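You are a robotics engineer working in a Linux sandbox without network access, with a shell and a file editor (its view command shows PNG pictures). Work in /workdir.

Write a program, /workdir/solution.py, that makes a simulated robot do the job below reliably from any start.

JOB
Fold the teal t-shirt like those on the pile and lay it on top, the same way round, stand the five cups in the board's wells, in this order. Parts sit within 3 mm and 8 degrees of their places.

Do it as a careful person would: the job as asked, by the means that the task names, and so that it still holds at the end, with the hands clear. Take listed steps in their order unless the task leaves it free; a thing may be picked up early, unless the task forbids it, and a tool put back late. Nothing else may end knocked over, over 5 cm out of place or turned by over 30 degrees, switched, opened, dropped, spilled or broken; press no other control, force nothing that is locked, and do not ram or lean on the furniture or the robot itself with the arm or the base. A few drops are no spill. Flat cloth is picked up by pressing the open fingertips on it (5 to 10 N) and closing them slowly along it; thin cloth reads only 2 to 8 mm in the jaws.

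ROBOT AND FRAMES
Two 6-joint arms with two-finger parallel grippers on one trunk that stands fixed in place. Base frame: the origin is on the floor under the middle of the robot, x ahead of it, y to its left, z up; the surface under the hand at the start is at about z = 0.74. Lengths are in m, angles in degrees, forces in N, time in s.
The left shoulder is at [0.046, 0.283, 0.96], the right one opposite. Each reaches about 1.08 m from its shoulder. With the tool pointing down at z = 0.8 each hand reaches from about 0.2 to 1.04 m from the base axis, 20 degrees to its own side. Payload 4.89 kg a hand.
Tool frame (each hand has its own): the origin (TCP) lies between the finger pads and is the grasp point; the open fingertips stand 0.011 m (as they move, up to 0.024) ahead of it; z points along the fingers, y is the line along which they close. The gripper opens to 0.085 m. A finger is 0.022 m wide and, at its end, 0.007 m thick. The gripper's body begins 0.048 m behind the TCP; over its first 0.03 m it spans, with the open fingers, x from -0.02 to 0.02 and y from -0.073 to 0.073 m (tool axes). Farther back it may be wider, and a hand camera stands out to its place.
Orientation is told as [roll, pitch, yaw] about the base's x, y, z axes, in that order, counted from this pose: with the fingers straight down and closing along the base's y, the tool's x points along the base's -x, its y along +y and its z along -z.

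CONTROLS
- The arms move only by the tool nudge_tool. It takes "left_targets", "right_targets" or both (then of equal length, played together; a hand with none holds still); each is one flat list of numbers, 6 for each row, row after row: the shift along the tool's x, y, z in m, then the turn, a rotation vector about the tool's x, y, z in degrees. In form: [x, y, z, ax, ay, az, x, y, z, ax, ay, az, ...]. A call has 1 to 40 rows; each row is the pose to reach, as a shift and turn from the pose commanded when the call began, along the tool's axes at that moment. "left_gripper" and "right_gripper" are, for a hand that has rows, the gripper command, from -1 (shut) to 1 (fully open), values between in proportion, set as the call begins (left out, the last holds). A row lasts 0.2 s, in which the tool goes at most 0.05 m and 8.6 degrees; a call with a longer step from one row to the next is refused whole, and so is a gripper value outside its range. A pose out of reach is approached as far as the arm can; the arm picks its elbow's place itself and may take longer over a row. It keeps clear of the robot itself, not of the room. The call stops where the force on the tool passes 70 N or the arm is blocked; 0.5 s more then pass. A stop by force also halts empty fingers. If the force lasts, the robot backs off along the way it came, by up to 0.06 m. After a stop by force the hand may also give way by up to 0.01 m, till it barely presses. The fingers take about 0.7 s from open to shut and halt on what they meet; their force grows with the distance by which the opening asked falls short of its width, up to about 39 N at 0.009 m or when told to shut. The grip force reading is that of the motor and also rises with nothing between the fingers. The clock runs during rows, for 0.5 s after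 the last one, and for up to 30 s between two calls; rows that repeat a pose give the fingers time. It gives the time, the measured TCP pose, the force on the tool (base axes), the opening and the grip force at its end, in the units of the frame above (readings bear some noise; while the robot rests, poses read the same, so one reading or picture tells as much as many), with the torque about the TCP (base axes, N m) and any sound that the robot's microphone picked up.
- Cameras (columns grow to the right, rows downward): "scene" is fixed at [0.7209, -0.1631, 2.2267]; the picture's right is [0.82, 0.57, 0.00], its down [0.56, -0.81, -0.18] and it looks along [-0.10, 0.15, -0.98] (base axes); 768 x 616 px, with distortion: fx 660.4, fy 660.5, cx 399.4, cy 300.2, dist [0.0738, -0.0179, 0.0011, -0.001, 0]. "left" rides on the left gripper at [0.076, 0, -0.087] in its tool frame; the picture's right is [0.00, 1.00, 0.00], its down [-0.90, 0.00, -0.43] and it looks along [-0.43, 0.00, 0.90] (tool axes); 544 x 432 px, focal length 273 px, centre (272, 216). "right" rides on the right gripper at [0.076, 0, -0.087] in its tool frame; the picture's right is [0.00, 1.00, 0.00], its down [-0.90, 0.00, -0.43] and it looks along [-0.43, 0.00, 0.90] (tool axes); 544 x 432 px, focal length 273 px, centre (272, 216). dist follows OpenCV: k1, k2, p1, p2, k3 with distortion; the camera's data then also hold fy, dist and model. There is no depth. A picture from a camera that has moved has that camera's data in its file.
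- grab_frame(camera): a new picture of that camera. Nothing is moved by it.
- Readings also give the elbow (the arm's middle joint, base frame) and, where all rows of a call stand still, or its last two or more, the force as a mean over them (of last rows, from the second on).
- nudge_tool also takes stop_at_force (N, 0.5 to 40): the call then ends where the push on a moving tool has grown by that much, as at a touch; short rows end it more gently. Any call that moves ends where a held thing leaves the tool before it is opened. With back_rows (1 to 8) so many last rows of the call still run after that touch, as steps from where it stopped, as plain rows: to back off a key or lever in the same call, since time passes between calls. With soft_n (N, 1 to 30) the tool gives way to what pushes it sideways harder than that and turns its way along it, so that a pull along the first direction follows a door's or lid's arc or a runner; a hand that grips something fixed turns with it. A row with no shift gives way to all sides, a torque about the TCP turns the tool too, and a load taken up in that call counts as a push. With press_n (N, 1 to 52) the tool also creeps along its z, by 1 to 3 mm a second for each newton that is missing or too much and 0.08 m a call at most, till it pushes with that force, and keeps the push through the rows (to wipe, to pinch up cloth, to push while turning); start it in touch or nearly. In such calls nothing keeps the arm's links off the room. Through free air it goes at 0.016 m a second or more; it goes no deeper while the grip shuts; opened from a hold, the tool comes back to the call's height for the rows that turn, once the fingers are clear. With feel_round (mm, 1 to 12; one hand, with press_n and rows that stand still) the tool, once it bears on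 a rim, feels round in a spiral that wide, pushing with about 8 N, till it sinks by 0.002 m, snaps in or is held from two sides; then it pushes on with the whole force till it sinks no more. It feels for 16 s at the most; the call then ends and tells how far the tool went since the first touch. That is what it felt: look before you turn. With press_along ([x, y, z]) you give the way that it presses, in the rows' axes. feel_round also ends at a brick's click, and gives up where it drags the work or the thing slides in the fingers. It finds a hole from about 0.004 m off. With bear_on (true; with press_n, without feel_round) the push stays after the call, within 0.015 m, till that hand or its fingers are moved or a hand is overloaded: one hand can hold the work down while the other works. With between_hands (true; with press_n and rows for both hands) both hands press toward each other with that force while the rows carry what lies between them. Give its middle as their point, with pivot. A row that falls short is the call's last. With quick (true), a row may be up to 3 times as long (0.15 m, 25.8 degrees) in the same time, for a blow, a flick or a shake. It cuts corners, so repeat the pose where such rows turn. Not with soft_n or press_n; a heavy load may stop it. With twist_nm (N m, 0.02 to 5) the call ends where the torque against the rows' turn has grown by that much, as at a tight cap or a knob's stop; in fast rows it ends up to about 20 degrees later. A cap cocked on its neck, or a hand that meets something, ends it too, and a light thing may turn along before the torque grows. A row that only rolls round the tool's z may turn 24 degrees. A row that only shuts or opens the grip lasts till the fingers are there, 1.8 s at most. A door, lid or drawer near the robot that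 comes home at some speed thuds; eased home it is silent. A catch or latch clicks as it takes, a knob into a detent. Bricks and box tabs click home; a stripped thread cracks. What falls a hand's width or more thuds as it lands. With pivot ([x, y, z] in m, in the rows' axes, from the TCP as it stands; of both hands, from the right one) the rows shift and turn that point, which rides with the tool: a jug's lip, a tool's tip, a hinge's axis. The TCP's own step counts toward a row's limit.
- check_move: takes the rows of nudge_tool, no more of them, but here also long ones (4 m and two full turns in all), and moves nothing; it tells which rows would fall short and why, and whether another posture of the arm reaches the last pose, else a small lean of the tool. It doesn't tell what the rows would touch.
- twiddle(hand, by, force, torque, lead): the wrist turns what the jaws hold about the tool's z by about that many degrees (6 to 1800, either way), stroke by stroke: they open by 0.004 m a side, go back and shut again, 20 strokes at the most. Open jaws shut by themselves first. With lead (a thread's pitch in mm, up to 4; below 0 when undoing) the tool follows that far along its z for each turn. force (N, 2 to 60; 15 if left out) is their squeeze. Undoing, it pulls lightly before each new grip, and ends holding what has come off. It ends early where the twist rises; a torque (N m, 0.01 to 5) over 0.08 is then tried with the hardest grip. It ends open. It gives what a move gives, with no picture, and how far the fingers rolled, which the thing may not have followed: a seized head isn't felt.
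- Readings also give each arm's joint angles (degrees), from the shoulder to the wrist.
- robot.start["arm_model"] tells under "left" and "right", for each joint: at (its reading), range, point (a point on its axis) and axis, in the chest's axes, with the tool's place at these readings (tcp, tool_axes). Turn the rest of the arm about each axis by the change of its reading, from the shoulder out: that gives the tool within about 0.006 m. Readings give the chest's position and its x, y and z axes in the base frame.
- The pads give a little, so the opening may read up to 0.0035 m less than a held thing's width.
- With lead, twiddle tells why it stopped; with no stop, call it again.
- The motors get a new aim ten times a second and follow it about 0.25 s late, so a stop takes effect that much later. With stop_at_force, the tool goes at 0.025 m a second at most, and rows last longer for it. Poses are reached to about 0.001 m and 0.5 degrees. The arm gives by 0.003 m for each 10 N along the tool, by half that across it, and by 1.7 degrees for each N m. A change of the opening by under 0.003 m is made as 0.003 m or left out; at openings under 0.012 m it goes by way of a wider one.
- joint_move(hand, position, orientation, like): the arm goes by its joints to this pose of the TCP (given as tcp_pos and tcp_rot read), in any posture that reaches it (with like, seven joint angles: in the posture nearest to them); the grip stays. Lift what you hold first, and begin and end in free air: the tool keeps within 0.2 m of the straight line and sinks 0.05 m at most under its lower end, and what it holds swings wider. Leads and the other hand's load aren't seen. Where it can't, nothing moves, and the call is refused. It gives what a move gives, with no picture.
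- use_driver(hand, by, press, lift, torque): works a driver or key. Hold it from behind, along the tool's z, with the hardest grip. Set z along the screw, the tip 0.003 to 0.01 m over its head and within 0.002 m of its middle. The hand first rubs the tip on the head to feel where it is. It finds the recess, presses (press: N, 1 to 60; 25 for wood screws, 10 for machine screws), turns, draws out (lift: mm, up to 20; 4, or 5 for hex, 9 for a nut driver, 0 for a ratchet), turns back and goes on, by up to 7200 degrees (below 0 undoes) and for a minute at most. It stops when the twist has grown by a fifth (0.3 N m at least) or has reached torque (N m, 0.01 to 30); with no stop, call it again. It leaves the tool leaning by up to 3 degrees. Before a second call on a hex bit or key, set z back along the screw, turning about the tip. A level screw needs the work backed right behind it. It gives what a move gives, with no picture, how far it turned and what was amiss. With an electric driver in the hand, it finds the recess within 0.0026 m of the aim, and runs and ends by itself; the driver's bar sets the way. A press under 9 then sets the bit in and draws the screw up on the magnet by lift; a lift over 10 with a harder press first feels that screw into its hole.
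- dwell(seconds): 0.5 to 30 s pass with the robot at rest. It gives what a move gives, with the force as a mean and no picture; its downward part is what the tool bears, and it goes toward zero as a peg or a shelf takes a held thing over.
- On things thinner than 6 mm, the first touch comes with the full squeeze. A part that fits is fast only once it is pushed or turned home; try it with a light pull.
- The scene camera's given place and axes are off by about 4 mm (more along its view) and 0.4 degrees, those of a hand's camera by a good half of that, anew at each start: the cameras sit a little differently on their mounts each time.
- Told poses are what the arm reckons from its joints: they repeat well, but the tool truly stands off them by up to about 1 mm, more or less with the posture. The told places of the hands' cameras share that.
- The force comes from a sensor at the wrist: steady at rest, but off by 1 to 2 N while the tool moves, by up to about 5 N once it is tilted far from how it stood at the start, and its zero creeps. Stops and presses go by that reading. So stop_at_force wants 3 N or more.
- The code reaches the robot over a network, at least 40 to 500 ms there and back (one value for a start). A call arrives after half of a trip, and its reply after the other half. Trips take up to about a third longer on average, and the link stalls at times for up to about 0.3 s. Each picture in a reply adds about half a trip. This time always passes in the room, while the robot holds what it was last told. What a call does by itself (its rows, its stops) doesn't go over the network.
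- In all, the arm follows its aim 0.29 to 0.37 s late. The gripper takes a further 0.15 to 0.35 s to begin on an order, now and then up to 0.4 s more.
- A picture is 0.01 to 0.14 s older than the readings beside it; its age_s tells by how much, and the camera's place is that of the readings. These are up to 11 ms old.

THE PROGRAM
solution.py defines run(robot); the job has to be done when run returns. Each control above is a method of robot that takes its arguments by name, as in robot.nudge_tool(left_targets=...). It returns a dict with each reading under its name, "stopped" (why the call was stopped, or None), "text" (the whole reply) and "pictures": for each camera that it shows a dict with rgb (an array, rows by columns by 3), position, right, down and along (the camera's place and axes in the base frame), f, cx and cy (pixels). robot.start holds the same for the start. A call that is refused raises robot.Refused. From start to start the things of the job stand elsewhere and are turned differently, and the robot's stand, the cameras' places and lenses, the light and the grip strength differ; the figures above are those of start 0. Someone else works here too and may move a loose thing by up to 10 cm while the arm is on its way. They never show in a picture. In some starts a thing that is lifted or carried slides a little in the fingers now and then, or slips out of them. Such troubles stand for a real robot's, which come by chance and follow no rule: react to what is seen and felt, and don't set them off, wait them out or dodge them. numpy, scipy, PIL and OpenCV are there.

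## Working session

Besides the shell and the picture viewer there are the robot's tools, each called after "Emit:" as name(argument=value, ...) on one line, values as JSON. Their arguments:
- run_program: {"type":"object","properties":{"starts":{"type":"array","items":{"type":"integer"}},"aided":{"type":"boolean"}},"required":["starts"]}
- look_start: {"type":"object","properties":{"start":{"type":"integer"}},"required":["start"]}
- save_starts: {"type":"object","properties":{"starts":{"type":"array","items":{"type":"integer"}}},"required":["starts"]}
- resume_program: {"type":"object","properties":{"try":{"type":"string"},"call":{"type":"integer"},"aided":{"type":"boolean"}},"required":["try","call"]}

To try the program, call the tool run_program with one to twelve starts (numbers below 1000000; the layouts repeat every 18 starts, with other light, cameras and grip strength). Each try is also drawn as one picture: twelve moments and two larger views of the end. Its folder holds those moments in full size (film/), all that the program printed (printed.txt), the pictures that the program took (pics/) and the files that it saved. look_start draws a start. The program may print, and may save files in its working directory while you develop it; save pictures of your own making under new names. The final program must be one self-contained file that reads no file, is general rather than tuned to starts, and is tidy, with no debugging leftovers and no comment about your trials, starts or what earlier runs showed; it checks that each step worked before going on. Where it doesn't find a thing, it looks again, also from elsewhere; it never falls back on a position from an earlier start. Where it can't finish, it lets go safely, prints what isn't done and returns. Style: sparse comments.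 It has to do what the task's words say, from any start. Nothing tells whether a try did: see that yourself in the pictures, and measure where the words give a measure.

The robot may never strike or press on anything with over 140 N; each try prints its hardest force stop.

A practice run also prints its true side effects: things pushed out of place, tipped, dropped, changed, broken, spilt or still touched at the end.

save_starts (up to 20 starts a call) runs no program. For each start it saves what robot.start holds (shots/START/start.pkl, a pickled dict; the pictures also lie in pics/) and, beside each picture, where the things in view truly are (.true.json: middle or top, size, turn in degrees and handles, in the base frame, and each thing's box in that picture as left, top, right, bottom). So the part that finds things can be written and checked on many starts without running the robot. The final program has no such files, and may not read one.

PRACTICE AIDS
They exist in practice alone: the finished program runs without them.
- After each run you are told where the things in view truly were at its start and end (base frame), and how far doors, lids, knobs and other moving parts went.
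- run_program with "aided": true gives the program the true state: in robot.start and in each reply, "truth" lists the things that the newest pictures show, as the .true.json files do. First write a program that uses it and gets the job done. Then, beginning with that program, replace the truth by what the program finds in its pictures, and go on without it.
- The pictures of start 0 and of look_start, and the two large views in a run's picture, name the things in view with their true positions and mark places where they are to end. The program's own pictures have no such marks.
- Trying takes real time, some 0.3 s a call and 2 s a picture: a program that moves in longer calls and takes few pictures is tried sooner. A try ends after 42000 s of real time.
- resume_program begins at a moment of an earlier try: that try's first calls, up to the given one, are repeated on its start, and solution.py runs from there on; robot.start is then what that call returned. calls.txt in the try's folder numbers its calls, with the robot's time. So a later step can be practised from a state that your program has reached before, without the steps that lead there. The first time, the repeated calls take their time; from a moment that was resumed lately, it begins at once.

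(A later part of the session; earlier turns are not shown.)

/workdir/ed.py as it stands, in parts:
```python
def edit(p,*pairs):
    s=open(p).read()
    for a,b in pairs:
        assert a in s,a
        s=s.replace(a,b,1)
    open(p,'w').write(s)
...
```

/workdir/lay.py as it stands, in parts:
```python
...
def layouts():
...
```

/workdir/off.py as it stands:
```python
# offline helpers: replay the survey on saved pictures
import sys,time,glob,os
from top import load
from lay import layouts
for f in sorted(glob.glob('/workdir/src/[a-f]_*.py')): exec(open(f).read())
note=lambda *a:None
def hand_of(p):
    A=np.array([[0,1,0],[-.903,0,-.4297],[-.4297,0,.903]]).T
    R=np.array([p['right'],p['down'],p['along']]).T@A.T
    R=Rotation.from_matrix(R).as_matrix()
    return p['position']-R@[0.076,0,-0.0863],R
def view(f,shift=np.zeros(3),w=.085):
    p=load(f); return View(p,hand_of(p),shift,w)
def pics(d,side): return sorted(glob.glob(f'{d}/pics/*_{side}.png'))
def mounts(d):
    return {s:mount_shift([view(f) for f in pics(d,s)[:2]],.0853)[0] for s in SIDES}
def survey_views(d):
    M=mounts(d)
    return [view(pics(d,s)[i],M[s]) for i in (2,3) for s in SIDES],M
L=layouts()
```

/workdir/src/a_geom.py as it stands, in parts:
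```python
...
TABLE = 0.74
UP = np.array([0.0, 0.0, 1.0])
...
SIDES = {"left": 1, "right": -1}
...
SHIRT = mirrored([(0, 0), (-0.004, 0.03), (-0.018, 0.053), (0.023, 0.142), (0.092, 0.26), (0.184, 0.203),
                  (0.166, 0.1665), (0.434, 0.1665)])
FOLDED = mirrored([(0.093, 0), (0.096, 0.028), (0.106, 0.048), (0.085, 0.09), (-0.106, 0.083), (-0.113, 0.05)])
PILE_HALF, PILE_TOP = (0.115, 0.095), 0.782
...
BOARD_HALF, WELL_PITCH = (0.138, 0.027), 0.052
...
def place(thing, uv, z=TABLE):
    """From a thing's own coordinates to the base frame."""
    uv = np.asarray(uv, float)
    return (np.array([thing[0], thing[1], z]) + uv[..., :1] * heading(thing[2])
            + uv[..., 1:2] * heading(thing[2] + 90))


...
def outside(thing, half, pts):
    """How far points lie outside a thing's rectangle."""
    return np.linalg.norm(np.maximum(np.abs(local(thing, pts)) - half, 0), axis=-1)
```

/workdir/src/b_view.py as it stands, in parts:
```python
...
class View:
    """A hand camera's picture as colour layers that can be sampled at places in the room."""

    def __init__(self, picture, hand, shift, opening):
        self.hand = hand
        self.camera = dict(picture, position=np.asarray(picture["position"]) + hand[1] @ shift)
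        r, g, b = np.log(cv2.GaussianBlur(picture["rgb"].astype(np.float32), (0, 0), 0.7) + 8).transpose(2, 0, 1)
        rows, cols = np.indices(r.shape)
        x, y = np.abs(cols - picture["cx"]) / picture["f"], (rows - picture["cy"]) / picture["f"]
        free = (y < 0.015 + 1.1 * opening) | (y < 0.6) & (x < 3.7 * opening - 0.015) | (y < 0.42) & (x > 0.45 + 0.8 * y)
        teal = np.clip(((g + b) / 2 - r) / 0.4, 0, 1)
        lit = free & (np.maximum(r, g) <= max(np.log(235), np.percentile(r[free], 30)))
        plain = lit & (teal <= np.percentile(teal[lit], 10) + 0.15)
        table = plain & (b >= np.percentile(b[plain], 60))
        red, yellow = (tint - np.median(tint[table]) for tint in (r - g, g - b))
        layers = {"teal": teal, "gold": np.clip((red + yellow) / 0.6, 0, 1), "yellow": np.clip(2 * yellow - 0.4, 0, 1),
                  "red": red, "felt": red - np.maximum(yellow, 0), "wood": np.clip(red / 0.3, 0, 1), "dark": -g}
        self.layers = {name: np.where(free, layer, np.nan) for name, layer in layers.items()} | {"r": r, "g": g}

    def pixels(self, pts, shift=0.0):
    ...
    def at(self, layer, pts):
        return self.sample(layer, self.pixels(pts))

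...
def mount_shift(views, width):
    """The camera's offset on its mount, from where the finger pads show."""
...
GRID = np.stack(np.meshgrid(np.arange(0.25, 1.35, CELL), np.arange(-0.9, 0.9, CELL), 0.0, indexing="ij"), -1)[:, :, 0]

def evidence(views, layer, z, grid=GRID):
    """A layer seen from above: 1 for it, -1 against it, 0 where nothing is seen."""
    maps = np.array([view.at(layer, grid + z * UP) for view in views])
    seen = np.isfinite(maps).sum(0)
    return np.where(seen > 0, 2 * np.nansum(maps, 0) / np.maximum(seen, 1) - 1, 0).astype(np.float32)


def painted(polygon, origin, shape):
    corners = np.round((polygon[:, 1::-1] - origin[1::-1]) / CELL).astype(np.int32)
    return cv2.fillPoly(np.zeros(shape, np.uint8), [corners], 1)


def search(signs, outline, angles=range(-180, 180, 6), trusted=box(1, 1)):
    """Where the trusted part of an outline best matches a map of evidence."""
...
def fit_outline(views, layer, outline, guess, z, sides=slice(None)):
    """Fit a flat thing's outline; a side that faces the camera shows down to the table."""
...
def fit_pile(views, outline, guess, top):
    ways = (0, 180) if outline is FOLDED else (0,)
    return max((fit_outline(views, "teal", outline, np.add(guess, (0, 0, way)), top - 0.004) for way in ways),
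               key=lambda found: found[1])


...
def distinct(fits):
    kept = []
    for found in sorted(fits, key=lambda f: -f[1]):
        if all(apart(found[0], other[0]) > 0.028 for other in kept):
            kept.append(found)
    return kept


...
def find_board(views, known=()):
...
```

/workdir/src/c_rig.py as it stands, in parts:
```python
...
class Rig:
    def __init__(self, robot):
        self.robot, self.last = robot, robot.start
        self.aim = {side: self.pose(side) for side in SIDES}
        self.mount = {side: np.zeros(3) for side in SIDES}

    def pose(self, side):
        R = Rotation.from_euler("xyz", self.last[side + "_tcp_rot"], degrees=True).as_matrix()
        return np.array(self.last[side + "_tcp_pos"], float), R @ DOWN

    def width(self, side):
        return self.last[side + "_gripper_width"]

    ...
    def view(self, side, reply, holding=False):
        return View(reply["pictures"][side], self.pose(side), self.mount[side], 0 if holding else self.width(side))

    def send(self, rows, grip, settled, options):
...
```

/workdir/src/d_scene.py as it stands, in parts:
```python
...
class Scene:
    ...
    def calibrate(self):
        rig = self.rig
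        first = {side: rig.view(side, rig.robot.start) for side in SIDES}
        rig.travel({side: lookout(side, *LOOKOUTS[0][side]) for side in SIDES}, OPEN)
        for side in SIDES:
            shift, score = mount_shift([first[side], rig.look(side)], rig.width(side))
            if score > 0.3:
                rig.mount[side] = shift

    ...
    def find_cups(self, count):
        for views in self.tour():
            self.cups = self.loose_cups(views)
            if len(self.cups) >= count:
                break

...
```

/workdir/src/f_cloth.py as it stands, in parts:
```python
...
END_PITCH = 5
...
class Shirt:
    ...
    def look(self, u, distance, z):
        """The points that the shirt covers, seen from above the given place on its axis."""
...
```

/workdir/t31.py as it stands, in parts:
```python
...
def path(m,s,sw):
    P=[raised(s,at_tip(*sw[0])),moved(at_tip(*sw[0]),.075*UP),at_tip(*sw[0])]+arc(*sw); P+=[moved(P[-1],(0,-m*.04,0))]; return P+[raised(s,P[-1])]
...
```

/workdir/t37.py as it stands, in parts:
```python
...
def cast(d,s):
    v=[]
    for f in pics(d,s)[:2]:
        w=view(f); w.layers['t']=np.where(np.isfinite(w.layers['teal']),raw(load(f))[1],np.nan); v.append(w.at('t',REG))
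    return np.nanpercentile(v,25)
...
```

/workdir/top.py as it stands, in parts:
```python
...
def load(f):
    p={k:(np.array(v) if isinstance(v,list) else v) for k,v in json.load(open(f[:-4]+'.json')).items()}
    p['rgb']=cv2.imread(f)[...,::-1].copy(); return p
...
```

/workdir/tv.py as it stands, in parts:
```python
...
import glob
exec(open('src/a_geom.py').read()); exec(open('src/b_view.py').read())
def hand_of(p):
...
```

```bash
cd /workdir && cat src/f_*.py
```

```text
# The shirt

SLEEVE_INSET, SLEEVE_RUN, SLEEVE_WIPE = 0.024, 0.108, 0.045
SHOULDER_U, HEM_U, CORNER_U, STRIP_SHOULDER, STRIP_HEM = 0.08, 0.38, 0.418, 0.168, 0.172
SIDE_OPEN, SIDE_WIPE = 0.028, 0.04
HEM_SHORT, SHOULDER_SHORT, FLAP_HEIGHT, SHOULDER_HEIGHT = 0.066, 0.044, 0.012, 0.019
END_PITCH = 5
END_GRIP, END_V, END_OPEN, END_HEIGHT, END_WIPE, HALF_LONGER = 0.02, 0.066, 0.044, 0.015, 0.04, 0.042
EDGE_OPEN, CARRY_GRIP = 0.038, 0.045
PUSH_LEAN, STROKE, HEM_LIMIT, NECK_LIMIT = 10, 0.065, 0.88, 0.53
# First and last (yaw, lean) that keep the arms apart; at the hem, each reaches farther than the one before.
SHOULDER_TILTS = (19, 39), (0, 39)
HEM_TILTS = [((-3, 33), (-10, 33)), ((-5, 34), (-15, 38)), ((-8, 35), (-20, 43)), ((-12, 37), (-28, 47))]
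LIFT = [(0.024, 0.05, 16), (0.064, 0.13, 16), (0.124, 0.21, 25), (0.144, 0.295, 35)]
LAY = [(0.12, 0.26, 55), (0.19, 0.245, 70), (0.19, 0.2, 70), (0.17, 0.16, 66), (0.12, 0.11, 57), (0.06, 0.055, 50),
       (0.03, 0.03, 45), (0.012, 0.016, 45)]


def crosswise(side, yaw, pitch, lean):
    """A hand that closes along the yaw, points inward by lean and ahead by pitch."""
    return spin(z=yaw) @ spin(y=-pitch) @ tool(-90 * SIDES[side], lean)


def arc(start, end, height, turned, count=10):
    """The poses that carry a fingertip over an arch; start is (tip, tool axes)."""
    tip = start[0]
    return [at_tip(tip + (end - tip) * (1 - np.cos(np.pi * t)) / 2 + height * np.sin(np.pi * t) * UP,
                   blend(start, (tip, turned), t)[1]) for t in np.linspace(0, 1, count + 1)[1:]]


def carrying(frame, z, steps):
    """Both hands' poses on the fold's edge, for steps of (distance along the frame, height, pitch)."""
    paths = {side: [] for side in SIDES}
    for (u, up, pitch), (side, m) in itertools.product(steps, SIDES.items()):
        R = crosswise(side, frame[2], pitch, 30)
        paths[side].append((place(frame, (u, m * (CARRY_GRIP + 0.004)), z + up) - TIP * R[:, 2], R))
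    return paths


def laying(pile):
    return carrying((*place(pile, (-PILE_HALF[0], 0))[:2], pile[2]), PILE_TOP, LAY)


def swung(pile, way, turn, slant=0):
    """The pile after it has gone so far to its left, along a bend that sets off at a slant."""
    return np.array([*(place(pile, (0, 0)) + way * heading(pile[2] + 90 + slant + turn / 2))[:2], pile[2] + turn])


def pushing(pile, way, turn, slant=0):
    """The right hand's poses and opening that swing the pile with both fingertips on its side."""
    side, lean = ("right", 0) if way > 0 else ("left", PUSH_LEAN)
    off_centre = 0.008 * np.radians(turn) / way - SIDES[side] * PILE_HALF[1] * np.tan(np.radians(slant))
    stations = [(0, 0.02)] + [(t, 0) for t in np.linspace(0, 1, 9)] + [(1, 0.02)]
    for pitch, width in ((0, 0.06), (6, 0.06), (12, 0.055), (16, 0.045), (20, 0.038), (23, 0.033)):
        poses = []
        for t, gap in stations:
            there = swung(pile, t * way, t * turn, slant)
            R = crosswise(side, there[2] + 3 * SIDES[side], pitch, lean)
            uv = 0.003 + 0.0005 * pitch + off_centre, SIDES[side] * (PILE_HALF[1] + 0.011 + gap)
            poses.append(at_tip(place(there, uv, TABLE + 0.002 + (width / 2 + 0.007) * abs(R[2, 1])), R))
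        if reaches("right", poses):
            return poses, width
    return None


def plan_push(pile):
    """The shortest swing (way, turn) that brings the pile's far end within both hands' reach."""
    for way, bend in itertools.product(np.arange(0, 0.28, 0.01), (0, 60, 110, 160, 210, -60)):
        if all(reaches(side, path) for side, path in laying(swung(pile, way, bend * way)).items()):
            if not way:
                return 0, 0
            way, turn = way + 0.01, bend * (way + 0.01)
            if pushing(pile, way, turn) and pushing(swung(pile, way, turn), -way, -turn):
                return way, turn
    raise Trouble("the pile is out of reach")


def plan_return(pile, home):
    def miss(swing):
        there = swung(pile, *swing)
        return np.linalg.norm([apart(there, home), wrap(there[2] - home[2]) / 900, swing[2] / 4000])
    choices = itertools.product(np.arange(-0.3, 0.06, 0.005), range(-210, 211, 30), range(-18, 19, 6))
    return min(((way, bend * way, slant) for way, bend, slant in choices), key=miss)


class Shirt:
    def __init__(self, rig, scene, cups):
        self.rig, self.scene, self.cups = rig, scene, cups
        self.frame, self.outline, self.view, self.rim = scene.shirt, SHIRT, None, None

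    def look(self, u, distance, z):
        """The points that the shirt covers, seen from above the given place on its axis."""
        pile = self.scene.pile
        for back in (0, 0.06, 0.12):
            spot = place(self.frame, (u - back, 0))
            self.view = self.rig.look_at("left", spot, distance, self.frame[2])
            self.view.hide("teal", [place(pile, box(*np.add(PILE_HALF, 0.004)), h) for h in (TABLE, PILE_TOP)])
            self.scene.cloth, self.rim = cloth_points(self.view, spot, z)
            if self.view.pixels(self.scene.cloth + z * UP)[:, 1].min() > 3:
                break
        return self.scene.cloth

    def make_room(self, paths, width):
        poses = [pose for path in paths.values() for pose in path]
        self.cups.clear_away(lambda cup, margin: room(poses, width, cup) < 0.004 + margin)

    def holds(self, sides):
        return all(self.rig.width(side) > 0.001 for side in sides)

    def press(self, grips, width):
        """Set the open fingertips on the cloth at each (tip, tool axes); gives the options that keep the push."""
        rig = self.rig
        poses = {side: at_tip(*grip) for side, grip in grips.items()}
        self.make_room({side: [pose] for side, pose in poses.items()}, width)
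        if rig.travel(PARKED | {side: moved(pose, 0.075 * UP) for side, pose in poses.items()}, width):
            return None
        changes = [change(self.view, rig.look(side), "teal", tip) for side, (tip, _) in grips.items()]
        zero = np.array([rig.force(side)[2] for side in grips])
        if max(changes) > 0.25 or rig.go({side: moved(pose, 0.009 * UP) for side, pose in poses.items()}):
            note("change", np.round(changes, 2), rig.last["stopped"])
            return None
        push = dict(press_n=7.5 + zero.mean(), press_along=unit(sum(-R[2] for _, R in grips.values())).tolist())
        rig.go(poses, **push)
        for _ in range(3):
            if min([rig.force(side)[2] for side in grips] - zero) > 5:
                break
            rig.shift(grips, np.zeros(3), hold=2, **push)
        return push

    def pinch(self, grips, width):
        push = self.press(grips, width)
        if push:
            self.rig.shift(grips, np.zeros(3), grip=0, **push)
            if self.holds(grips):
                return True
            note("MISSED", [self.rig.width(side) for side in grips], [round(float(self.rig.force(side)[2]), 1) for side in grips])
            self.rig.shift(grips, 0.003 * UP, grip=width + 0.01, hold=1)
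        return False

    def release(self, wipes, width):
        """Open the fingers a little and draw each hand off the cloth."""
        self.rig.grip(wipes, width)
        self.rig.go({side: moved(self.rig.aim[side], wipe) for side, wipe in wipes.items()}, step=0.012)

    def swing(self, m, uv, run, height, tilts):
        """The grip, the arch's end, its height and the turned tool that fold a point inward."""
        ahead = spin(z=self.frame[2])
        tip = place(self.frame, (uv[0], m * uv[1]), TABLE + 0.002)
        first, last = (ahead @ tool(m * yaw, lean) for yaw, lean in tilts)
        return (tip, first), tip + ahead @ (0, -m * run, height), 0.35 * run + 0.003, last

    def sleeve_swing(self, m, points):
        uv = local(self.frame, points) * (1, m)
        tip = max(uv[uv[:, 0] < 0.3], key=lambda p: p[1])
        if tip[1] < 0.215 or tip[0] > 0.15:
            return {}
        grip = tip - SLEEVE_INSET * heading(105)[:2]
        return {list(SIDES)[m < 0]: self.swing(m, grip, SLEEVE_RUN, FLAP_HEIGHT, ((0, 0), (0, 0)))}

    def side_swings(self, m, points):
        """What each hand has to fold in on one side: the hem for the near arm, the shoulder for the other."""
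        hem_hand, shoulder_hand = list(SIDES)[::m]
        uv = local(self.frame, points) * (1, m)

        def edge(u, sign=1):
            return np.max(sign * uv[np.abs(uv[:, 0] - u) < 0.01, 1], initial=0)

        def line(u, strip):
            """Where the crease belongs; the second one makes up for the first."""
            return strip / 2 if edge(u, -1) > 0.13 else np.clip(strip - edge(u, -1), 0.06, 0.1)

        def wide(u):
            return edge(u) > 0.12 and edge(u) + edge(u, -1) > (0.285 if m > 0 else 0.21)

        def over(u, v, crease, short, *manner):
            return self.swing(m, (u, v - 0.017), 2 * (v - crease) - short, *manner)

        swings = {}
        note("w", m, [[round(float(x), 3) for x in (edge(u) + edge(u, -1), line(u, s) + edge(u, -1))] for u, s in ((SHOULDER_U, STRIP_SHOULDER), (0.38, STRIP_HEM))], top_z())
        if wide(SHOULDER_U):
            swings[shoulder_hand] = over(SHOULDER_U, edge(SHOULDER_U), line(SHOULDER_U, STRIP_SHOULDER),
                                         SHOULDER_SHORT, SHOULDER_HEIGHT, SHOULDER_TILTS)
        if wide(HEM_U):
            for tilts in HEM_TILTS:
                swings[hem_hand] = over(CORNER_U, edge(HEM_U), line(HEM_U, STRIP_HEM), HEM_SHORT, FLAP_HEIGHT, tilts)
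                grip, end, _, turned = swings[hem_hand]
                if reaches(hem_hand, [moved(at_tip(*grip), 0.075 * UP), at_tip(end - (0, SIDE_WIPE * m, 0), turned)]):
                    break
        return swings

    def tow(self):
        """How far to draw the shirt to the left, to leave room for the fingers and for the pile."""
        scene = self.scene
        pushed = swung(scene.pile, *plan_push(scene.pile))
        far = min(0.45, HEM_LIMIT + 0.02 - self.frame[0])
        for tow in np.arange(0, 0.12, 0.005):
            hem = place(self.frame, [(u, tow - 0.1665) for u in (0.3, 0.36, 0.42)])
            package = place(self.frame, [(far - u, tow - 0.095) for u in (0, 0.04, 0.08, 0.12)])
            sleeve = place(self.frame, SHIRT[5:8] + (0, tow + 0.012))
            roomy = outside(scene.pile, PILE_HALF, hem).min() > 0.025 and outside(pushed, PILE_HALF, package).min() > 0.025
            if roomy or scene.board is not None and outside(scene.board, BOARD_HALF, sleeve).min() < 0.015:
                break
        return tow

    def locate(self, m=0):
        """Find the shirt again by its last outline, but for the side m that may have been folded since."""
        points = self.look(0.19, 0.58, TABLE + 0.004)
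        guess = search(evidence([self.view], "teal", TABLE + 0.004), self.outline, self.frame[2] + np.arange(-36, 37, 3),
                       box(1, 1) - (0, 0.94 * m))
        kept = np.flatnonzero(m * self.outline[:, 1] < 0.055)
        self.frame = fit_outline([self.view], "teal", self.outline, guess, TABLE + 0.004, kept)[0]
        note("f", np.round(self.frame, 3), top_z())
        if m:
            self.outline = local(self.frame, self.rim)
        return points

    def draw_near(self):
        """Slide a shirt that lies far out toward the robot, to bring its hem within easy reach."""
        way = np.clip(self.frame[0] - NECK_LIMIT, 0, 0.05) * heading(self.frame[2])
        if np.linalg.norm(way) > 0.02:
            cloth = self.locate()
            swept = np.vstack([cloth, cloth - way])[:, :2]
            self.cups.clear_away(lambda cup, margin: np.linalg.norm(swept - cup[:2], axis=1).min() < 0.035 + margin)
            grips = {side: (place(self.frame, (0.05, 0.1 * m), TABLE + 0.002), crosswise(side, self.frame[2], 0, 0))
                     for side, m in SIDES.items()}
            push = self.press(grips, 0.02)
            if push and not self.rig.shift(SIDES, -way, step=0.008, hold=1, **push):
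                self.frame = self.frame - way

    def turn_over(self, swings, wipe, tow):
        rig, left = self.rig, heading(self.frame[2] + 90)
        if self.pinch({side: swing[0] for side, swing in swings.items()}, SIDE_OPEN):
            if tow > 0.005:
                rig.shift(swings, 0.006 * UP + tow * left, step=0.012)
            rig.follow({side: [moved(pose, tow * left) for pose in arc(*swing)] for side, swing in swings.items()})
            if not self.holds(swings) or rig.last["stopped"]: note("LOST", [rig.width(side) for side in swings], rig.last["stopped"])
            self.frame = self.frame + tow * left
            inward = {side: heading(bearing(end - grip[0])) for side, (grip, end, *_) in swings.items()}
            self.release({side: wipe * way for side, way in inward.items()}, 0.02)

    def fold_sides(self):
        self.draw_near()
        points = self.locate()
        folds = (self.sleeve_swing, SLEEVE_WIPE), (self.side_swings, SIDE_WIPE)
        for (plan, wipe), m in itertools.product(folds, (1, -1)):
            for attempt in itertools.count():
                swings = plan(m, points)
                if not swings:
                    break
                if attempt == 3:
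                    raise Trouble("the shirt's sides are not folded in")
                self.turn_over(swings, wipe, self.tow() if m > 0 and len(swings) == 2 else 0)
                points = self.locate(m)
        return points

    def fold_in_half(self, points):
        rig = self.rig
        for attempt in range(4):
            self.frame, length, _ = squared(points, self.frame)
            note("strip", np.round(self.frame, 3), round(length, 3), round(_, 3), top_z())
            if length < 0.3:
                return
            ahead = heading(self.frame[2])
            tow = max(0, place(self.frame, (length, 0))[0] - HEM_LIMIT) * ahead
            depth = END_GRIP + 0.006 * attempt
            grips = {side: (place(self.frame, (depth, END_V * m), TABLE + 0.004), crosswise(side, self.frame[2], END_PITCH, 20))
                     for side, m in SIDES.items()}
            if self.pinch(grips, END_OPEN):
                rig.shift(grips, 0.012 * UP - tow, step=0.025)
                run = (length + HALF_LONGER - 2 * depth - END_OPEN / 2) * ahead + END_HEIGHT * UP
                rig.follow({side: arc((tip - tow, R), tip - tow + run, 0.13, R, 14) for side, (tip, R) in grips.items()})
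                note("halved", [rig.width(side) for side in grips], rig.last["stopped"])
                self.frame = self.frame - tow
                self.release({side: END_WIPE * ahead for side in grips}, 0.022)
            points = self.look(0.19, 0.58, TABLE + 0.008)
        raise Trouble("the shirt is not folded in half")

    def lay_on_pile(self):
        rig, scene = self.rig, self.scene
        lay = laying(scene.pile)
        self.make_room(lay, 0.022)
        for _ in range(3):
            self.frame, length, width = squared(self.look(0.05, 0.4, TABLE + 0.012), self.frame)
            note("package", np.round(self.frame, 3), round(length, 3), round(width, 3))
            if length > 0.29 or width > 0.24:
                raise Trouble("the folded shirt has come apart")
            grips = {side: (place(self.frame, (EDGE_OPEN / 2 - 0.005, m * CARRY_GRIP), TABLE + 0.011),
                            crosswise(side, self.frame[2], 16, 30)) for side, m in SIDES.items()}
            if self.pinch(grips, EDGE_OPEN):
                break
        else:
            raise Trouble("the folded shirt could not be picked up")
        stopped = (rig.follow(carrying(self.frame, TABLE + 0.002, LIFT))
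                   or rig.follow({side: path[:3] for side, path in lay.items()})
                   or rig.follow({side: path[3:] for side, path in lay.items()}, step=0.03))
        held = self.holds(SIDES)
        note("laid", [rig.width(side) for side in SIDES], stopped)
        self.release({side: 0.015 * UP - 0.035 * heading(scene.pile[2]) for side in SIDES}, 0.022)
        if stopped or not held:
            raise Trouble("the shirt was lost on its way to the pile")
        view = rig.look_at("right", scene.pile, 0.4, scene.pile[2])
        rim = cloth_points(view, scene.pile, PILE_TOP + 0.012)[1]
        scene.pile_outline, scene.pile_top = local(scene.pile, rim), PILE_TOP + 0.016
        note("overhang", np.round(scene.pile_outline.min(0), 3), np.round(scene.pile_outline.max(0), 3), top_z())
        if outside(scene.pile, PILE_HALF, rim).max() > 0.045:
            raise Trouble("the shirt hangs over the pile's edge")

    def push_pile(self, way, turn, slant=0):
        """Push the pile one short stroke along a swing."""
        rig, pile = self.rig, self.scene.pile
        share = 1 / np.ceil(abs(way) / STROKE)
        plan = pushing(pile, share * way, share * turn, slant)
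        if plan is None:
            raise Trouble("the pile cannot be pushed")
        poses, width = plan
        sweep = [swung(pile, t * way, t * turn, slant) for t in np.linspace(0, 1, 9)]
        self.cups.clear_away(lambda cup, margin: min(outside(there, PILE_HALF, cup) for there in sweep) < 0.035 + margin
                             or room(poses, width, cup) < 0.004 + margin)
        rig.travel(PARKED | {"right": raised("right", poses[0], poses[0][0][2] + 0.08)}, width)
        if not rig.follow({"right": [moved(poses[0], 0.03 * UP), poses[0]]}, step=0.005, stop_at_force=6):
            rig.follow({"right": poses[1:]}, step=0.005, stop_at_force=25)
        self.scene.pile = swung(pile, share * way, share * turn, slant)
        note("push", round(way, 3), round(turn), slant, width, rig.last["stopped"], np.round(self.scene.pile, 3))

    def fetch_pile(self):
        for _ in range(8):
            way, turn = plan_push(self.scene.pile)
            if not way:
                return
            self.push_pile(way, turn)
            self.scene.find_pile()
            note("pile", np.round(self.scene.pile, 3))
        raise Trouble("the pile is out of reach")

    def return_pile(self, home):
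        with contextlib.suppress(Trouble):
            for _ in range(7):
                swing = plan_return(self.scene.pile, home)
                if abs(swing[0]) < 0.018:
                    break
                self.push_pile(*swing)
                self.scene.find_pile()
                note("pile", np.round(self.scene.pile, 3))
        if apart(self.scene.pile, home) > 0.045:
            print("The pile is not back in its place.")

    def fold(self):
        """A pile beyond the left hand's reach is pushed nearer for the laying, and back afterwards."""
        self.fold_in_half(self.fold_sides())
        self.scene.find_pile()
        home = self.scene.pile
        try:
            self.fetch_pile()
            self.lay_on_pile()
            self.scene.cloth = np.zeros((0, 3))
        finally:
            self.return_pile(home)
```

```bash
cd /workdir && cat src/e_*.py; cat dev/note.py dev/t_full.py dev/var.py mkfinal.sh mks.sh
```

```text
# Cups. Each is (x, y, heading, whether it lies).

CUP_OPEN, CUP_SQUEEZE = 0.048, 0.02
GRIP_HEIGHT, LOW, HOVER, SUNK, BESIDE = 0.0045, 0.032, 0.085, 0.0035, 0.068
WELL_TRIES = 0.0013 * np.array([(0, 0), (1, 0), (-1, 0), (0, 1), (0, -1), (2, 0), (-2, 0)])


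def cup_pose(spot, yaw, z=TABLE, lean=0.0):
    """The pose of a hand on the plinth of a cup that stands at this spot and height."""
    return at_tip(np.array([*spot[:2], z + GRIP_HEIGHT]), tool(yaw, lean))


def well_lean(well):
    return next((lean for lean in (0, 12) if reaches("left", [cup_pose(well, well[2], TABLE + HOVER, lean)])), 24)


class Cups:
    def __init__(self, rig, scene):
        self.rig, self.scene = rig, scene
        self.grasps, self.failed, self.missing = {}, [], 5

    def cloth_gap(self, cup, yaw):
        """How far the space between the open fingers around a cup stays from the shirt."""
        return outside((*cup[:2], yaw), (0.011, CUP_OPEN / 2), self.scene.cloth).min(initial=1)

    def grip_yaw(self, side, cup, lean=0.0):
        """The room that the best way to take a plinth leaves, and that way."""
        ways, others = [(-1, 0)], self.scene.obstacles(cup)
        for yaw in wrap(cup[2] + np.arange(0, 360, 180 if cup[3] else 90)):
            poses = [cup_pose(cup, yaw, TABLE + up, lean) for up in (0, LOW, HOVER)]
            if abs(yaw) <= 135 and reaches(side, poses):
                failed = sum(apart(cup, spot) < 0.02 and abs(wrap(yaw - way)) < 30 for spot, way in self.failed)
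                gap = min(0.012, room(poses, CUP_OPEN, others), 1.5 * self.cloth_gap(cup, yaw) - 0.006)
                ways.append((gap - 2e-5 * abs(yaw) - 0.005 * failed, yaw))
        return max(ways)

    def holds(self, side):
        return self.rig.width(side) > CUP_SQUEEZE + 0.0015

    def check_hold(self, side):
        if abs(self.rig.width(side) - self.grasps[side]) > 0.0006:
            raise Trouble("a cup slipped in the fingers")

    def lower(self, side, pose, step=0.0012):
        """Sink toward the pose until something is met; tells whether it was."""
        before = self.rig.force(side)[2]
        stopped = self.rig.go({side: pose}, step=step, stop_at_force=4)
        return bool(stopped) or self.rig.force(side)[2] - before > 3.5

    def let_go(self, side):
        self.grasps.pop(side, None)
        self.rig.grip([side], max(CUP_OPEN, self.rig.width(side) + 0.018))
        self.rig.shift([side], HOVER * UP)

    def take(self, side, pose):
        rig = self.rig
        rig.go({side: moved(pose, 0.064 * UP)}, hold=1)
        if self.lower(side, pose, 0.005):
            raise Trouble("the fingers met something on the way to a cup")
        rig.grip([side], CUP_SQUEEZE)
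        self.grasps[side] = rig.width(side)
        if not self.holds(side) or rig.shift([side], LOW * UP, step=0.016):
            raise Trouble("the fingers did not keep a cup")

    def pick(self, side, cup, lean=0.0):
        """Aim at a cup from just above it and lift it; gives it as it was found."""
        rig, scene = self.rig, self.scene
        yaw = self.grip_yaw(side, cup, lean)[1]
        self.failed.append((cup, yaw))
        for _ in range(4):
            if rig.travel(PARKED | {side: cup_pose(cup, yaw, TABLE + HOVER, lean)}, CUP_OPEN):
                break
            seen = find_cups(rig.look(side), lambda spot: apart(spot, cup) < 0.035 + 0.05 * cup[3], 0.35)
            found = min((other for other, _ in seen), key=lambda other: apart(other, cup), default=None)
            if found is None or found[3] != cup[3] or apart(found, cup) > 0.025:
                note("unseen", np.round(cup, 3), None if found is None else np.round(found, 3))
                break
            scene.forget(cup)
            turn = wrap(found[2] - yaw, 180 if cup[3] else 90)
            if apart(found, cup) < 0.006 and abs(turn) < 15:
                over_cloth = self.cloth_gap(found, yaw + turn) < 0.001
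                self.take(side, cup_pose(found, yaw + turn, TABLE + 0.005 * over_cloth, lean))
                self.failed.pop()
                return found
            cup, yaw = found, self.grip_yaw(side, found, lean)[1]
            scene.cups.append(cup)
        raise Trouble("a cup is no longer where it was")

    def carry(self, side, goal):
        """Take the held cup to a pose, low over the table where a way is clear."""
        rig, others = self.rig, self.scene.obstacles()
        start = rig.aim[side]
        wanted = min(0.012, room([start, goal], 0.03, others) - 0.001)
        detours = [moved(blend(start, goal, t), off * heading(bearing(goal[0] - start[0]) + 90))
                   for off in (0.05, -0.05, 0.1, -0.1, 0.16, -0.16) for t in (0.5, 0.85, 0.15, 1, 0)]
        for way in [[start, goal]] + [[start, via, goal] for via in detours if self.scene.on_table(via[0])]:
            poses = [blend(a, b, t) for a, b in zip(way, way[1:]) for t in np.linspace(0, 1, 30)]
            if room(poses, 0.03, others) > wanted and reaches(side, poses[::5]):
                stopped = rig.follow({side: way[1:]}, step=0.025, hold=1)
                break
        else:
            note("high carry")
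            stopped = rig.travel({side: goal}, gently=True)
        if stopped:
            raise Trouble("a cup was lost on its way")

    def set_down(self, side, spot, turn=0.0):
        """Put the held cup on the table, however far it hangs out of the fingers."""
        R = spin(z=turn) @ self.rig.aim[side][1]
        low, near, down = (at_tip(np.array([*spot[:2], TABLE + GRIP_HEIGHT + up]), R) for up in (LOW, 0.012, -0.004))
        self.carry(side, low)
        if not self.lower(side, near, 0.003):
            self.lower(side, down)
        self.let_go(side)

    def move(self, side, cup, spot):
        cup = self.pick(side, cup)
        self.set_down(side, spot)
        self.scene.cups.append(np.array([*spot, *cup[2:]]))
        return self.scene.cups[-1]

    def stand_up(self, side, cup):
        """Bring a fallen cup to the middle, take it aslant and turn it upright."""
        rig, scene = self.rig, self.scene

        def roomy(spot):
            poses = [cup_pose(spot, yaw, TABLE, 45) for yaw in (90, -90)]
            return reaches(side, poses) and room(poses, CUP_OPEN, scene.obstacles(cup)) > 0.015

        spot = scene.free_spot(scene.middle, cup, roomy)
        cup = self.pick(side, cup)
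        yaw = tilt_and_yaw(rig.aim[side][1])[2]
        across = np.copysign(90, yaw)
        self.set_down(side, spot, across - yaw)
        axis = heading(cup[2] + across - yaw)
        lean = -45 * np.sign(axis @ heading(across))
        tip = np.array([*spot, TABLE + 0.003])
        self.take(side, at_tip(tip + 0.0023 * axis, tool(across, lean)))
        rig.go({side: at_tip(tip + LOW * UP, tool(across, -lean))})
        self.set_down(side, spot)
        scene.cups.append(np.array([*spot, across, 0]))

    def beside_board(self, pose):
        board = self.scene.board
        if board is None or outside(board, BOARD_HALF, pose[0]) > 0.03:
            return pose
        across = np.copysign(BESIDE, local(board, self.scene.middle)[1]) - local(board, pose[0])[1]
        return moved(pose, across * heading(board[2] + 90))

    def put_down(self):
        """Free the hands of any cup."""
        rig = self.rig
        for side in list(self.grasps):
            if self.holds(side):
                clear = raised(side, rig.aim[side], TABLE + TIP + GRIP_HEIGHT + LOW + 0.005)
                rig.follow({side: [clear, self.beside_board(clear)]}, step=0.015)
                with contextlib.suppress(Trouble):
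                    self.set_down(side, self.scene.free_spot(
                        rig.aim[side][0], None, lambda spot: reaches(side, [cup_pose(spot, 0, CRUISE)])))
            if side in self.grasps:
                self.let_go(side)

    def recover(self):
        self.put_down()
        self.scene.find_cups(self.missing)
        note("cups", np.round(self.scene.cups, 2).tolist())

    def first_to_go(self, cup):
        """The cup itself, or a neighbour that stands where a finger has to go and is easier to take."""
        hand = [cup_pose(cup, self.grip_yaw("right", cup)[1])]
        hindering = [other for other in self.scene.cups if room(hand, CUP_OPEN, np.array(footprint(other))) < 0.001]
        return max([cup] + hindering, key=lambda c: self.grip_yaw("right", c)[0])

    def clear_away(self, in_the_way):
        """Move aside the cups that would be hit."""
        def free(spot):
            there = [part - cup[:2] + spot for part in footprint(cup)]
            return not any(in_the_way(part, 0.02) for part in there) and reaches("right", [cup_pose(spot, 0, CRUISE)])

        for _ in range(12):
            blocking = [cup for cup in self.scene.cups if any(in_the_way(part, 0.0) for part in footprint(cup))]
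            if not blocking:
                return
            cup = self.first_to_go(max(blocking, key=lambda c: self.grip_yaw("right", c)))
            try:
                self.move("right", cup, self.scene.free_spot(cup, cup, free))
            except Trouble as trouble:
                note(trouble, self.rig.width("right"), self.rig.last["stopped"])
                self.recover()
        raise Trouble("a cup stays in the way")

    def seat(self, cup, empty):
        """Sight the farthest empty well, then fetch the cup and stand it there."""
        rig, scene, i = self.rig, self.scene, max(empty)
        well = well_at(scene.board, i)
        lean = well_lean(well)

        def over(z, off=(0, 0)):
            return cup_pose(place(well, off), well[2], z, lean)

        rig.travel(PARKED | {"left": over(TABLE + HOVER)}, CUP_OPEN)
        sighted = rig.look("left")
        board, score = fit_wells(sighted, scene.board, [j for j in empty if i - j < 3])
        if score < 0.2 or apart(well_at(board, i), well) > 0.015:
            raise Trouble("the board is no longer where it was")
        well[:2] = well_at(board, i)[:2]
        if felt_shows(sighted, well) < 0.7:
            raise Trouble("a well is not empty")
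        self.pick("left", cup, lean)
        self.carry("left", self.beside_board(over(TABLE + LOW)))
        self.check_hold("left")
        rig.go({"left": over(TABLE + LOW, (0, 0.007))}, step=0.025, hold=1)
        self.check_hold("left")
        gone = change(sighted, rig.look("left", holding=True), "wood", place(well, (0, 0), WELL_FLOOR))
        # The cup may hang lower than it was gripped, so the rim's height is felt.
        if gone > 0.1 or not self.lower("left", over(WELL_RIM - SUNK, (0, 0.007))):
            note("gone", gone)
            raise Trouble("the board is no longer where it was")
        rim = WELL_RIM + rig.pose("left")[0][2] - over(WELL_RIM)[0][2]
        for off in WELL_TRIES:
            lifted = moved(rig.aim["left"], (over(rim + 0.003)[0][2] - rig.aim["left"][0][2]) * UP)
            rig.follow({"left": [lifted, over(rim + 0.003, off)]}, hold=2)
            self.check_hold("left")
            missed = self.lower("left", over(rim - SUNK, off))
            if missed: note("tap", i, missed, round(gone, 2), round(float(rig.force("left")[2]), 1), round(1000 * (rim - WELL_RIM), 1))
            if not missed:
                return self.let_go("left")
        raise Trouble("a cup would not sink into its well")

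    def take_back(self, i):
        """Take a cup that sits badly off its well and stand it on the table."""
        well = well_at(self.scene.board, i)
        pose = cup_pose(well, well[2], WELL_RIM - 0.003, well_lean(well))
        self.rig.travel(PARKED | {"left": moved(pose, HOVER * UP)}, OPEN)
        self.take("left", pose)
        self.recover()

    def fill_one(self, empty):
        scene = self.scene
        if not scene.cups:
            raise Trouble("no loose cup is in sight")
        rooms = {(side, k): self.grip_yaw(side, cup)[0] + 0.002 * cup[1] + (side == "left") * (0.004 - (cup[1] < -0.25))
                 for side in SIDES for k, cup in enumerate(scene.cups)}
        side, k = max(rooms, key=rooms.get)
        cup = scene.cups[k]
        if cup[3]:
            return self.stand_up(side, cup)
        if side == "right" or self.grip_yaw("left", cup, well_lean(well_at(scene.board, max(empty))))[0] < 0.002:
            cup = self.move(side, cup, scene.free_spot(scene.middle, cup, lambda spot: all(
                reaches(hand, [cup_pose(spot, 0, CRUISE)]) for hand in SIDES)))
        self.seat(cup, empty)

    def fill_wells(self):
        for _ in range(20):
            try:
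                empty, amiss = self.scene.read_board()
                self.missing = len(empty)
                if amiss:
                    note("amiss", amiss)
                    self.take_back(amiss[0])
                elif empty:
                    self.fill_one(empty)
                else:
                    return
            except Trouble as trouble:
                note(trouble, self.rig.width("left"), self.rig.width("right"), self.rig.last["stopped"])
                self.recover()
        raise Trouble("not every well holds a cup")


import os, time, re
T0 = time.time()
START = int(re.findall(r"start(\d+)", os.getcwd())[-1]) if "start" in os.getcwd() else -1
RIG = []; QUIET = {'f', 'push', 'pile', 'halved', 'w', 'strip', 'package', 'laid', 'V', 'overhang'}
def note(*a):
    open('notes.txt','a').write(' '.join(str(x) for x in a)+'\n')
    if str(a[0]) in QUIET: return
    print(f"[{RIG[0].last['time_s'] if RIG else 0:.0f}s {time.time()-T0:.0f}w]", *[str(x)[:110] for x in a], flush=True)
def truth_of(reply, name):
    return [t for t in reply.get("truth", []) if t["name"] == name]
TRUTH = []
def top_z():
    return TRUTH[-1] if TRUTH else None
def spy(robot):
    grab = robot.grab_frame
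    class R:
        def __getattr__(s, k): return getattr(robot, k)
        def grab_frame(s, **k):
            r = grab(**k)
            TRUTH.extend(t.get("top_z") for t in truth_of(r, "teal t-shirt"))
            return r
    return R()
VARIANTS = {}
STOP_AFTER = "all"
def run(robot):
    robot = spy(robot)
    rig = Rig(robot); RIG.append(rig)
    scene = Scene(rig)
    scene.survey()
    globals().update(VARIANTS.get(START, {}))
    if START in VARIANTS: note('V', VARIANTS.get(START))
    cups = Cups(rig, scene)
    shirt = Shirt(rig, scene, cups)
    try:
        if STOP_AFTER == "sides":
            shirt.fold_sides(); return
        if STOP_AFTER == "half":
            shirt.fold_in_half(shirt.fold_sides()); return
        shirt.fold()
    except Trouble as t:
        note("TROUBLE", t)
        cups.put_down(); rig.grip(SIDES, CUP_OPEN)
    if STOP_AFTER == "all":
        try:
            cups.fill_wells()
        except Trouble as t:
            note("TROUBLE", t)
    rig.look_at("right", scene.pile, 0.36, scene.pile[2])
    p = scene.pile
    rig.travel({"right": (place(p, (0, -0.24), 0.85), tool(p[2] + 90, 35))})
    robot.grab_frame(camera="right"); print(top_z())
STOP_AFTER = "cloth"
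#!/bin/bash
cd /workdir; cat src/[a-g]_*.py | grep -v -E '^\s*(if .*: )?note\(' > solution.py
python3 -m py_compile solution.py && ! grep -n -E 'note\(|top_z|truth' solution.py && wc -l solution.py && awk 'length>125{print "long",NR,length}' solution.py
#!/bin/bash
cd /workdir; cat src/[a-f]_*.py "$@" > solution.py; python3 -m py_compile solution.py && echo built
```

```bash
cd /workdir && cp -r src keep/src_before_cast && python3 - <<'E'
from ed import edit
edit('src/b_view.py',
("def __init__(self, picture, hand, shift, opening):","def __init__(self, picture, hand, shift, cast, opening):"),
("""        teal = np.clip(((g + b) / 2 - r) / 0.4, 0, 1)
""","""        cyan = (g + b) / 2 - r
        # Cloth pales in sunlight.
        teal = np.clip((cyan - max(cast + 0.1, -0.08)) / np.interp(np.exp(r), (140, 200), (0.4, 0.2)), 0, r < np.log(243))
"""),
("""        self.layers = {name: np.where(free, layer, np.nan) for name, layer in layers.items()} | {"r": r, "g": g}
""","""        self.layers = {name: np.where(free, layer, np.nan) for name, layer in layers.items()} | {"r": r, "g": g}
"""),
('''"wood": np.clip(red / 0.3, 0, 1), "dark": -g}''','''"wood": np.clip(red / 0.3, 0, 1), "dark": -g, "cyan": cyan}'''),
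("""def evidence(views""","""def colour_cast(views):
    \"\"\"How cyan the bare table looks to a camera.\"\"\"
    return np.nanpercentile([view.at("cyan", GRID[70:150:2, 80:280:2] + TABLE * UP) for view in views], 25)


def evidence(views"""))
edit('src/c_rig.py',
("""        self.mount = {side: np.zeros(3) for side in SIDES}
""","""        self.mount, self.cast = {side: np.zeros(3) for side in SIDES}, {side: -0.1 for side in SIDES}
"""),
("""        return View(reply["pictures"][side], self.pose(side), self.mount[side], 0 if holding else self.width(side))
""","""        opening = 0 if holding else self.width(side)
        return View(reply["pictures"][side], self.pose(side), self.mount[side], self.cast[side], opening)
"""))
edit('src/d_scene.py',
("""            shift, score = mount_shift([first[side], rig.look(side)], rig.width(side))
""","""            views = [first[side], rig.look(side)]
            rig.cast[side] = colour_cast(views)
            shift, score = mount_shift(views, rig.width(side))
"""))
edit('src/f_cloth.py',
("""END_PITCH = 5
END_GRIP, END_V, END_OPEN, END_HEIGHT, END_WIPE, HALF_LONGER = 0.02, 0.066, 0.044, 0.015, 0.04, 0.042
""","""END_GRIP, END_V, END_OPEN, END_PITCH, END_HEIGHT, END_WIPE, HALF_LONGER = 0.02, 0.066, 0.044, 5, 0.015, 0.04, 0.042
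"""),
("""        tip = max(uv[uv[:, 0] < 0.3], key=lambda p: p[1])
""","""        tip = max(uv[(uv[:, 0] < 0.3) & (uv[:, 1] < 0.275)], key=lambda p: p[1] - 0.1 * abs(p[0] - SHIRT[4, 0]))
"""))
edit('off.py',("def view(f,shift=np.zeros(3),w=.085):\n    p=load(f); return View(p,hand_of(p),shift,w)","def view(f,shift=np.zeros(3),w=.085,cast=-.1):\n    p=load(f); return View(p,hand_of(p),shift,cast,w)"),
("    return [view(pics(d,s)[i],M[s]) for i in (2,3) for s in SIDES],M","    C=casts(d)\n    return [view(pics(d,s)[i],M[s],cast=C[s]) for i in (2,3) for s in SIDES],M"),
("def survey_views","def casts(d):\n    return {s:colour_cast([view(f) for f in pics(d,s)[:2]]) for s in SIDES}\ndef survey_views"))
E
ls -d runs/*/pics | wc -l; ls -d runs/*/pics | sed 's/_start.*//' | sort | uniq -c; ls keep/cal | wc -l; nproc; cat top.py | head -30; ls runs/052_start1061 | head -20
```

```text
59
      8 runs/039
      7 runs/040
      8 runs/041
     12 runs/042
      1 runs/045
      1 runs/046
      1 runs/047
      1 runs/048
      8 runs/049
      1 runs/050
      1 runs/051
     10 runs/052
35
2
# usage: top.py out cols x0 x1 y0 y1 px_per_m files...   (top views; x up, y left; 5 cm ticks)
import sys,json,glob,numpy as np,cv2
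exec(open('/workdir/dev/cam.py').read())
def load(f):
    p={k:(np.array(v) if isinstance(v,list) else v) for k,v in json.load(open(f[:-4]+'.json')).items()}
    p['rgb']=cv2.imread(f)[...,::-1].copy(); return p
def topview(p,x0,x1,y0,y1,s,z=0.745):
    xs=x1-(np.arange(int((x1-x0)*s))+.5)/s; ys=y1-(np.arange(int((y1-y0)*s))+.5)/s
    X,Y=np.meshgrid(xs,ys,indexing='ij'); uv=project(p,np.stack([X,Y,X*0+z],-1)).astype(np.float32)
    im=cv2.remap(p['rgb'][...,::-1].copy(),uv[...,0],uv[...,1],cv2.INTER_CUBIC)
    im=(255*(im/255.)**0.75).astype(np.uint8)
    for x in np.arange(np.ceil(x0*20)/20,x1,.05):
        for y in np.arange(np.ceil(y0*20)/20,y1,.05): cv2.circle(im,(int((y1-y)*s),int((x1-x)*s)),1,(0,0,255),-1)
        if round(x*20)%2==0: cv2.putText(im,f'{x:.1f}',(0,int((x1-x)*s)+4),0,.35,(0,0,255),1)
    for y in np.arange(np.ceil(y0*10)/10,y1,.1): cv2.putText(im,f'{y:.1f}',(int((y1-y)*s)-10,im.shape[0]-3),0,.35,(0,0,255),1)
    return im
if __name__=='__main__':
    import os; Z=float(os.environ.get("Z",.745)); out,cols=sys.argv[1],int(sys.argv[2]); a=list(map(float,sys.argv[3:8])); ims=[]
    for g in sys.argv[8:]:
        for f in sorted(glob.glob(g)):
            im=topview(load(f),*a,z=Z); q=f.split('/'); cv2.putText(im,q[1].split('_')[-1]+' '+q[-1][:-4],(30,14),0,.5,(255,0,0),1); ims.append(im)
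    while len(ims)%cols: ims.append(np.zeros_like(ims[0]))
    cv2.imwrite(out,np.vstack([np.hstack(ims[i:i+cols]) for i in range(0,len(ims),cols)]),[1,90])
calls.txt
film
film.png
notes.txt
pics
printed.txt
solution.py
```

```bash
cd /workdir && python3 -c "
from lay import layouts
L=layouts(); print(L[0])" | cut -c1-900; cat > t38.py <<'E'
from off import *
import re
def surv(d,new):
    M=mounts(d); C=casts(d) if new else {s:-.1 for s in SIDES}
    views=[view(pics(d,s)[i],M[s],cast=C[s]) for i in (2,3) for s in SIDES]
    cloth=evidence(views,"teal",TABLE)
    shirt,ss=fit_outline(views,"teal",SHIRT,search(cloth,SHIRT),TABLE+.002)
    cloth=evidence(views,"teal",PILE_TOP); cloth[painted(place(shirt,SHIRT),GRID[0,0],cloth.shape)>0]=-1
    pile,ps=fit_pile(views[1::2],FOLDED,search(cloth,FOLDED),PILE_TOP)
    board,bs=find_board(views[::2])
    fits=distinct([f for v in views[1::2] for f in find_cups(v)])
    cups=[(c,s) for c,s in fits if outside(pile,PILE_HALF,c)>.005 and outside(board,BOARD_HALF,c)>.005]
    return C,shirt,ss,pile,ps,board,bs,cups
for d in sorted(glob.glob('runs/0[45][29]_*'))[int(sys.argv[1])::2]:
    if not os.path.isdir(d+'/pics'): continue
    C,shirt,ss,pile,ps,board,bs,cups=surv(d,1)
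    n=int(re.findall(r'start(\d+)',d)[0])
    print(n,n%18,np.round(list(C.values()),2),np.round(shirt,3),round(ss,2),np.round(pile,3),round(ps,2),round(bs,2),len(cups),round(min(s for c,s in cups),2),flush=True)
E
(python3 t38.py 0 > /tmp/a0 & python3 t38.py 1 > /tmp/a1; wait); cat /tmp/a0 /tmp/a1 | sort -k2 -n
```

```text
{'dir': '/workdir/runs/013_start18', 'neck': array([0.531, 0.05 , 0.742]), 'pile': array([ 0.87 , -0.241,  0.771]), 'pile_az': 12.0, 'board': array([0.689, 0.433, 0.75 ]), 'board_az': 17.0, 'cups': [(array([ 0.635, -0.308,  0.771]), -105.0), (array([ 0.553, -0.217,  0.771]), 48.0), (array([ 0.674, -0.387,  0.771]), 13.0), (array([ 0.52 , -0.391,  0.771]), -89.0), (array([ 0.644, -0.486,  0.771]), -74.0)]}
1044 0 [-0.11 -0.08] [0.532 0.048 0.477] 0.68 [ 0.869 -0.244 12.304] 0.63 0.75 5 0.8
360 0 [-0.16 -0.13] [ 0.533  0.049 -0.225] 0.62 [ 0.868 -0.24  12.83 ] 0.56 0.76 5 0.86
1045 1 [-0.01 -0.06] [0.483 0.001 0.049] 0.81 [ 0.809 -0.362 14.456] 0.67 0.82 5 0.85
1010 2 [-0.13 -0.14] [ 0.633 -0.     0.347] 0.71 [ 0.97  -0.353  4.466] 0.77 0.88 5 0.8
362 2 [-0.12 -0.09] [0.633 0.    0.088] 0.66 [ 0.969 -0.354  3.98 ] 0.74 0.76 5 0.77
1047 3 [-0.15 -0.09] [ 0.534  0.051 -0.068] 0.75 [ 0.818 -0.275  1.41 ] 0.55 0.81 5 0.81
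363 3 [-0.1  -0.11] [0.532 0.049 0.289] 0.68 [ 0.818 -0.275  1.486] 0.56 0.68 5 0.82
1048 4 [-0.16 -0.13] [0.481 0.149 0.04 ] 0.83 [ 0.805 -0.163 -2.449] 0.5 0.75 5 0.79
364 4 [-0.14 -0.15] [0.484 0.15  0.068] 0.77 [ 0.806 -0.163 -2.389] 0.48 0.78 5 0.86
1049 5 [-0.11 -0.07] [ 0.483  0.05  -0.101] 0.78 [ 0.821 -0.304 -6.968] 0.57 0.76 5 0.82
365 5 [-0.11 -0.18] [ 0.482  0.049 -0.048] 0.79 [ 0.82  -0.304 -7.342] 0.56 0.76 5 0.86
1014 6 [-0.14 -0.1 ] [ 0.584 -0.001  0.245] 0.76 [ 0.951 -0.358  4.457] 0.76 0.76 5 0.79
1051 7 [-0.12 -0.12] [0.634 0.098 0.168] 0.66 [ 0.924 -0.243 -0.553] 0.68 0.79 5 0.81
367 7 [-0.1  -0.05] [ 0.633  0.099 -0.133] 0.72 [ 0.922 -0.242  0.436] 0.65 0.86 5 0.83
1016 8 [-0.09 -0.1 ] [ 0.585 -0.002  0.233] 0.77 [ 0.908 -0.34  13.774] 0.75 0.8 5 0.81
1018 10 [-0.15 -0.09] [ 0.634 -0.001  0.197] 0.73 [ 0.959 -0.339  7.862] 0.72 0.84 5 0.83
1055 11 [-0.05 -0.06] [0.583 0.15  0.316] 0.56 [ 0.822 -0.226  0.999] 0.5 0.65 5 0.73
353 11 [-0.15 -0.13] [0.585 0.15  0.211] 0.69 [ 0.822 -0.226  0.506] 0.52 0.78 5 0.71
1020 12 [-0.13 -0.1 ] [0.632 0.05  0.253] 0.69 [ 0.884 -0.339 -7.035] 0.69 0.73 5 0.86
354 12 [-0.17 -0.08] [0.633 0.05  0.046] 0.69 [ 0.881 -0.34  -7.232] 0.66 0.76 5 0.82
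1057 13 [-0.03 -0.15] [0.532 0.1   0.561] 0.59 [ 0.806 -0.277 26.758] 0.64 0.66 5 0.75
355 13 [-0.13 -0.12] [ 0.534  0.101 -0.089] 0.69 [ 0.806 -0.278 26.795] 0.62 0.82 5 0.66
1022 14 [-0.15 -0.13] [ 0.633 -0.051  0.026] 0.7 [  0.941  -0.405 -18.583] 0.63 0.76 5 0.76
1040 14 [-0.07 -0.15] [ 0.634 -0.05   0.016] 0.68 [  0.942  -0.403 -17.874] 0.67 0.81 5 0.82
356 14 [-0.09 -0.16] [ 0.635 -0.05   0.035] 0.72 [  0.944  -0.403 -17.784] 0.68 0.76 5 0.81
1023 15 [-0.11 -0.09] [ 0.584 -0.001  0.339] 0.73 [ 0.896 -0.375 21.185] 0.65 0.72 5 0.82
357 15 [-0.12 -0.09] [ 0.583 -0.     0.274] 0.68 [ 0.895 -0.375 20.463] 0.57 0.73 5 0.84
1060 16 [-0.08 -0.04] [ 0.535 -0.002  0.111] 0.79 [ 0.846 -0.283  4.741] 0.6 0.78 5 0.84
358 16 [-0.14 -0.14] [ 0.533 -0.001  0.623] 0.55 [ 0.847 -0.282  4.354] 0.58 0.8 5 0.78
1061 17 [ 0.07 -0.15] [ 0.477 -0.026 -0.133] 0.77 [ 0.813 -0.391 10.327] 0.67 0.7 5 0.74
```

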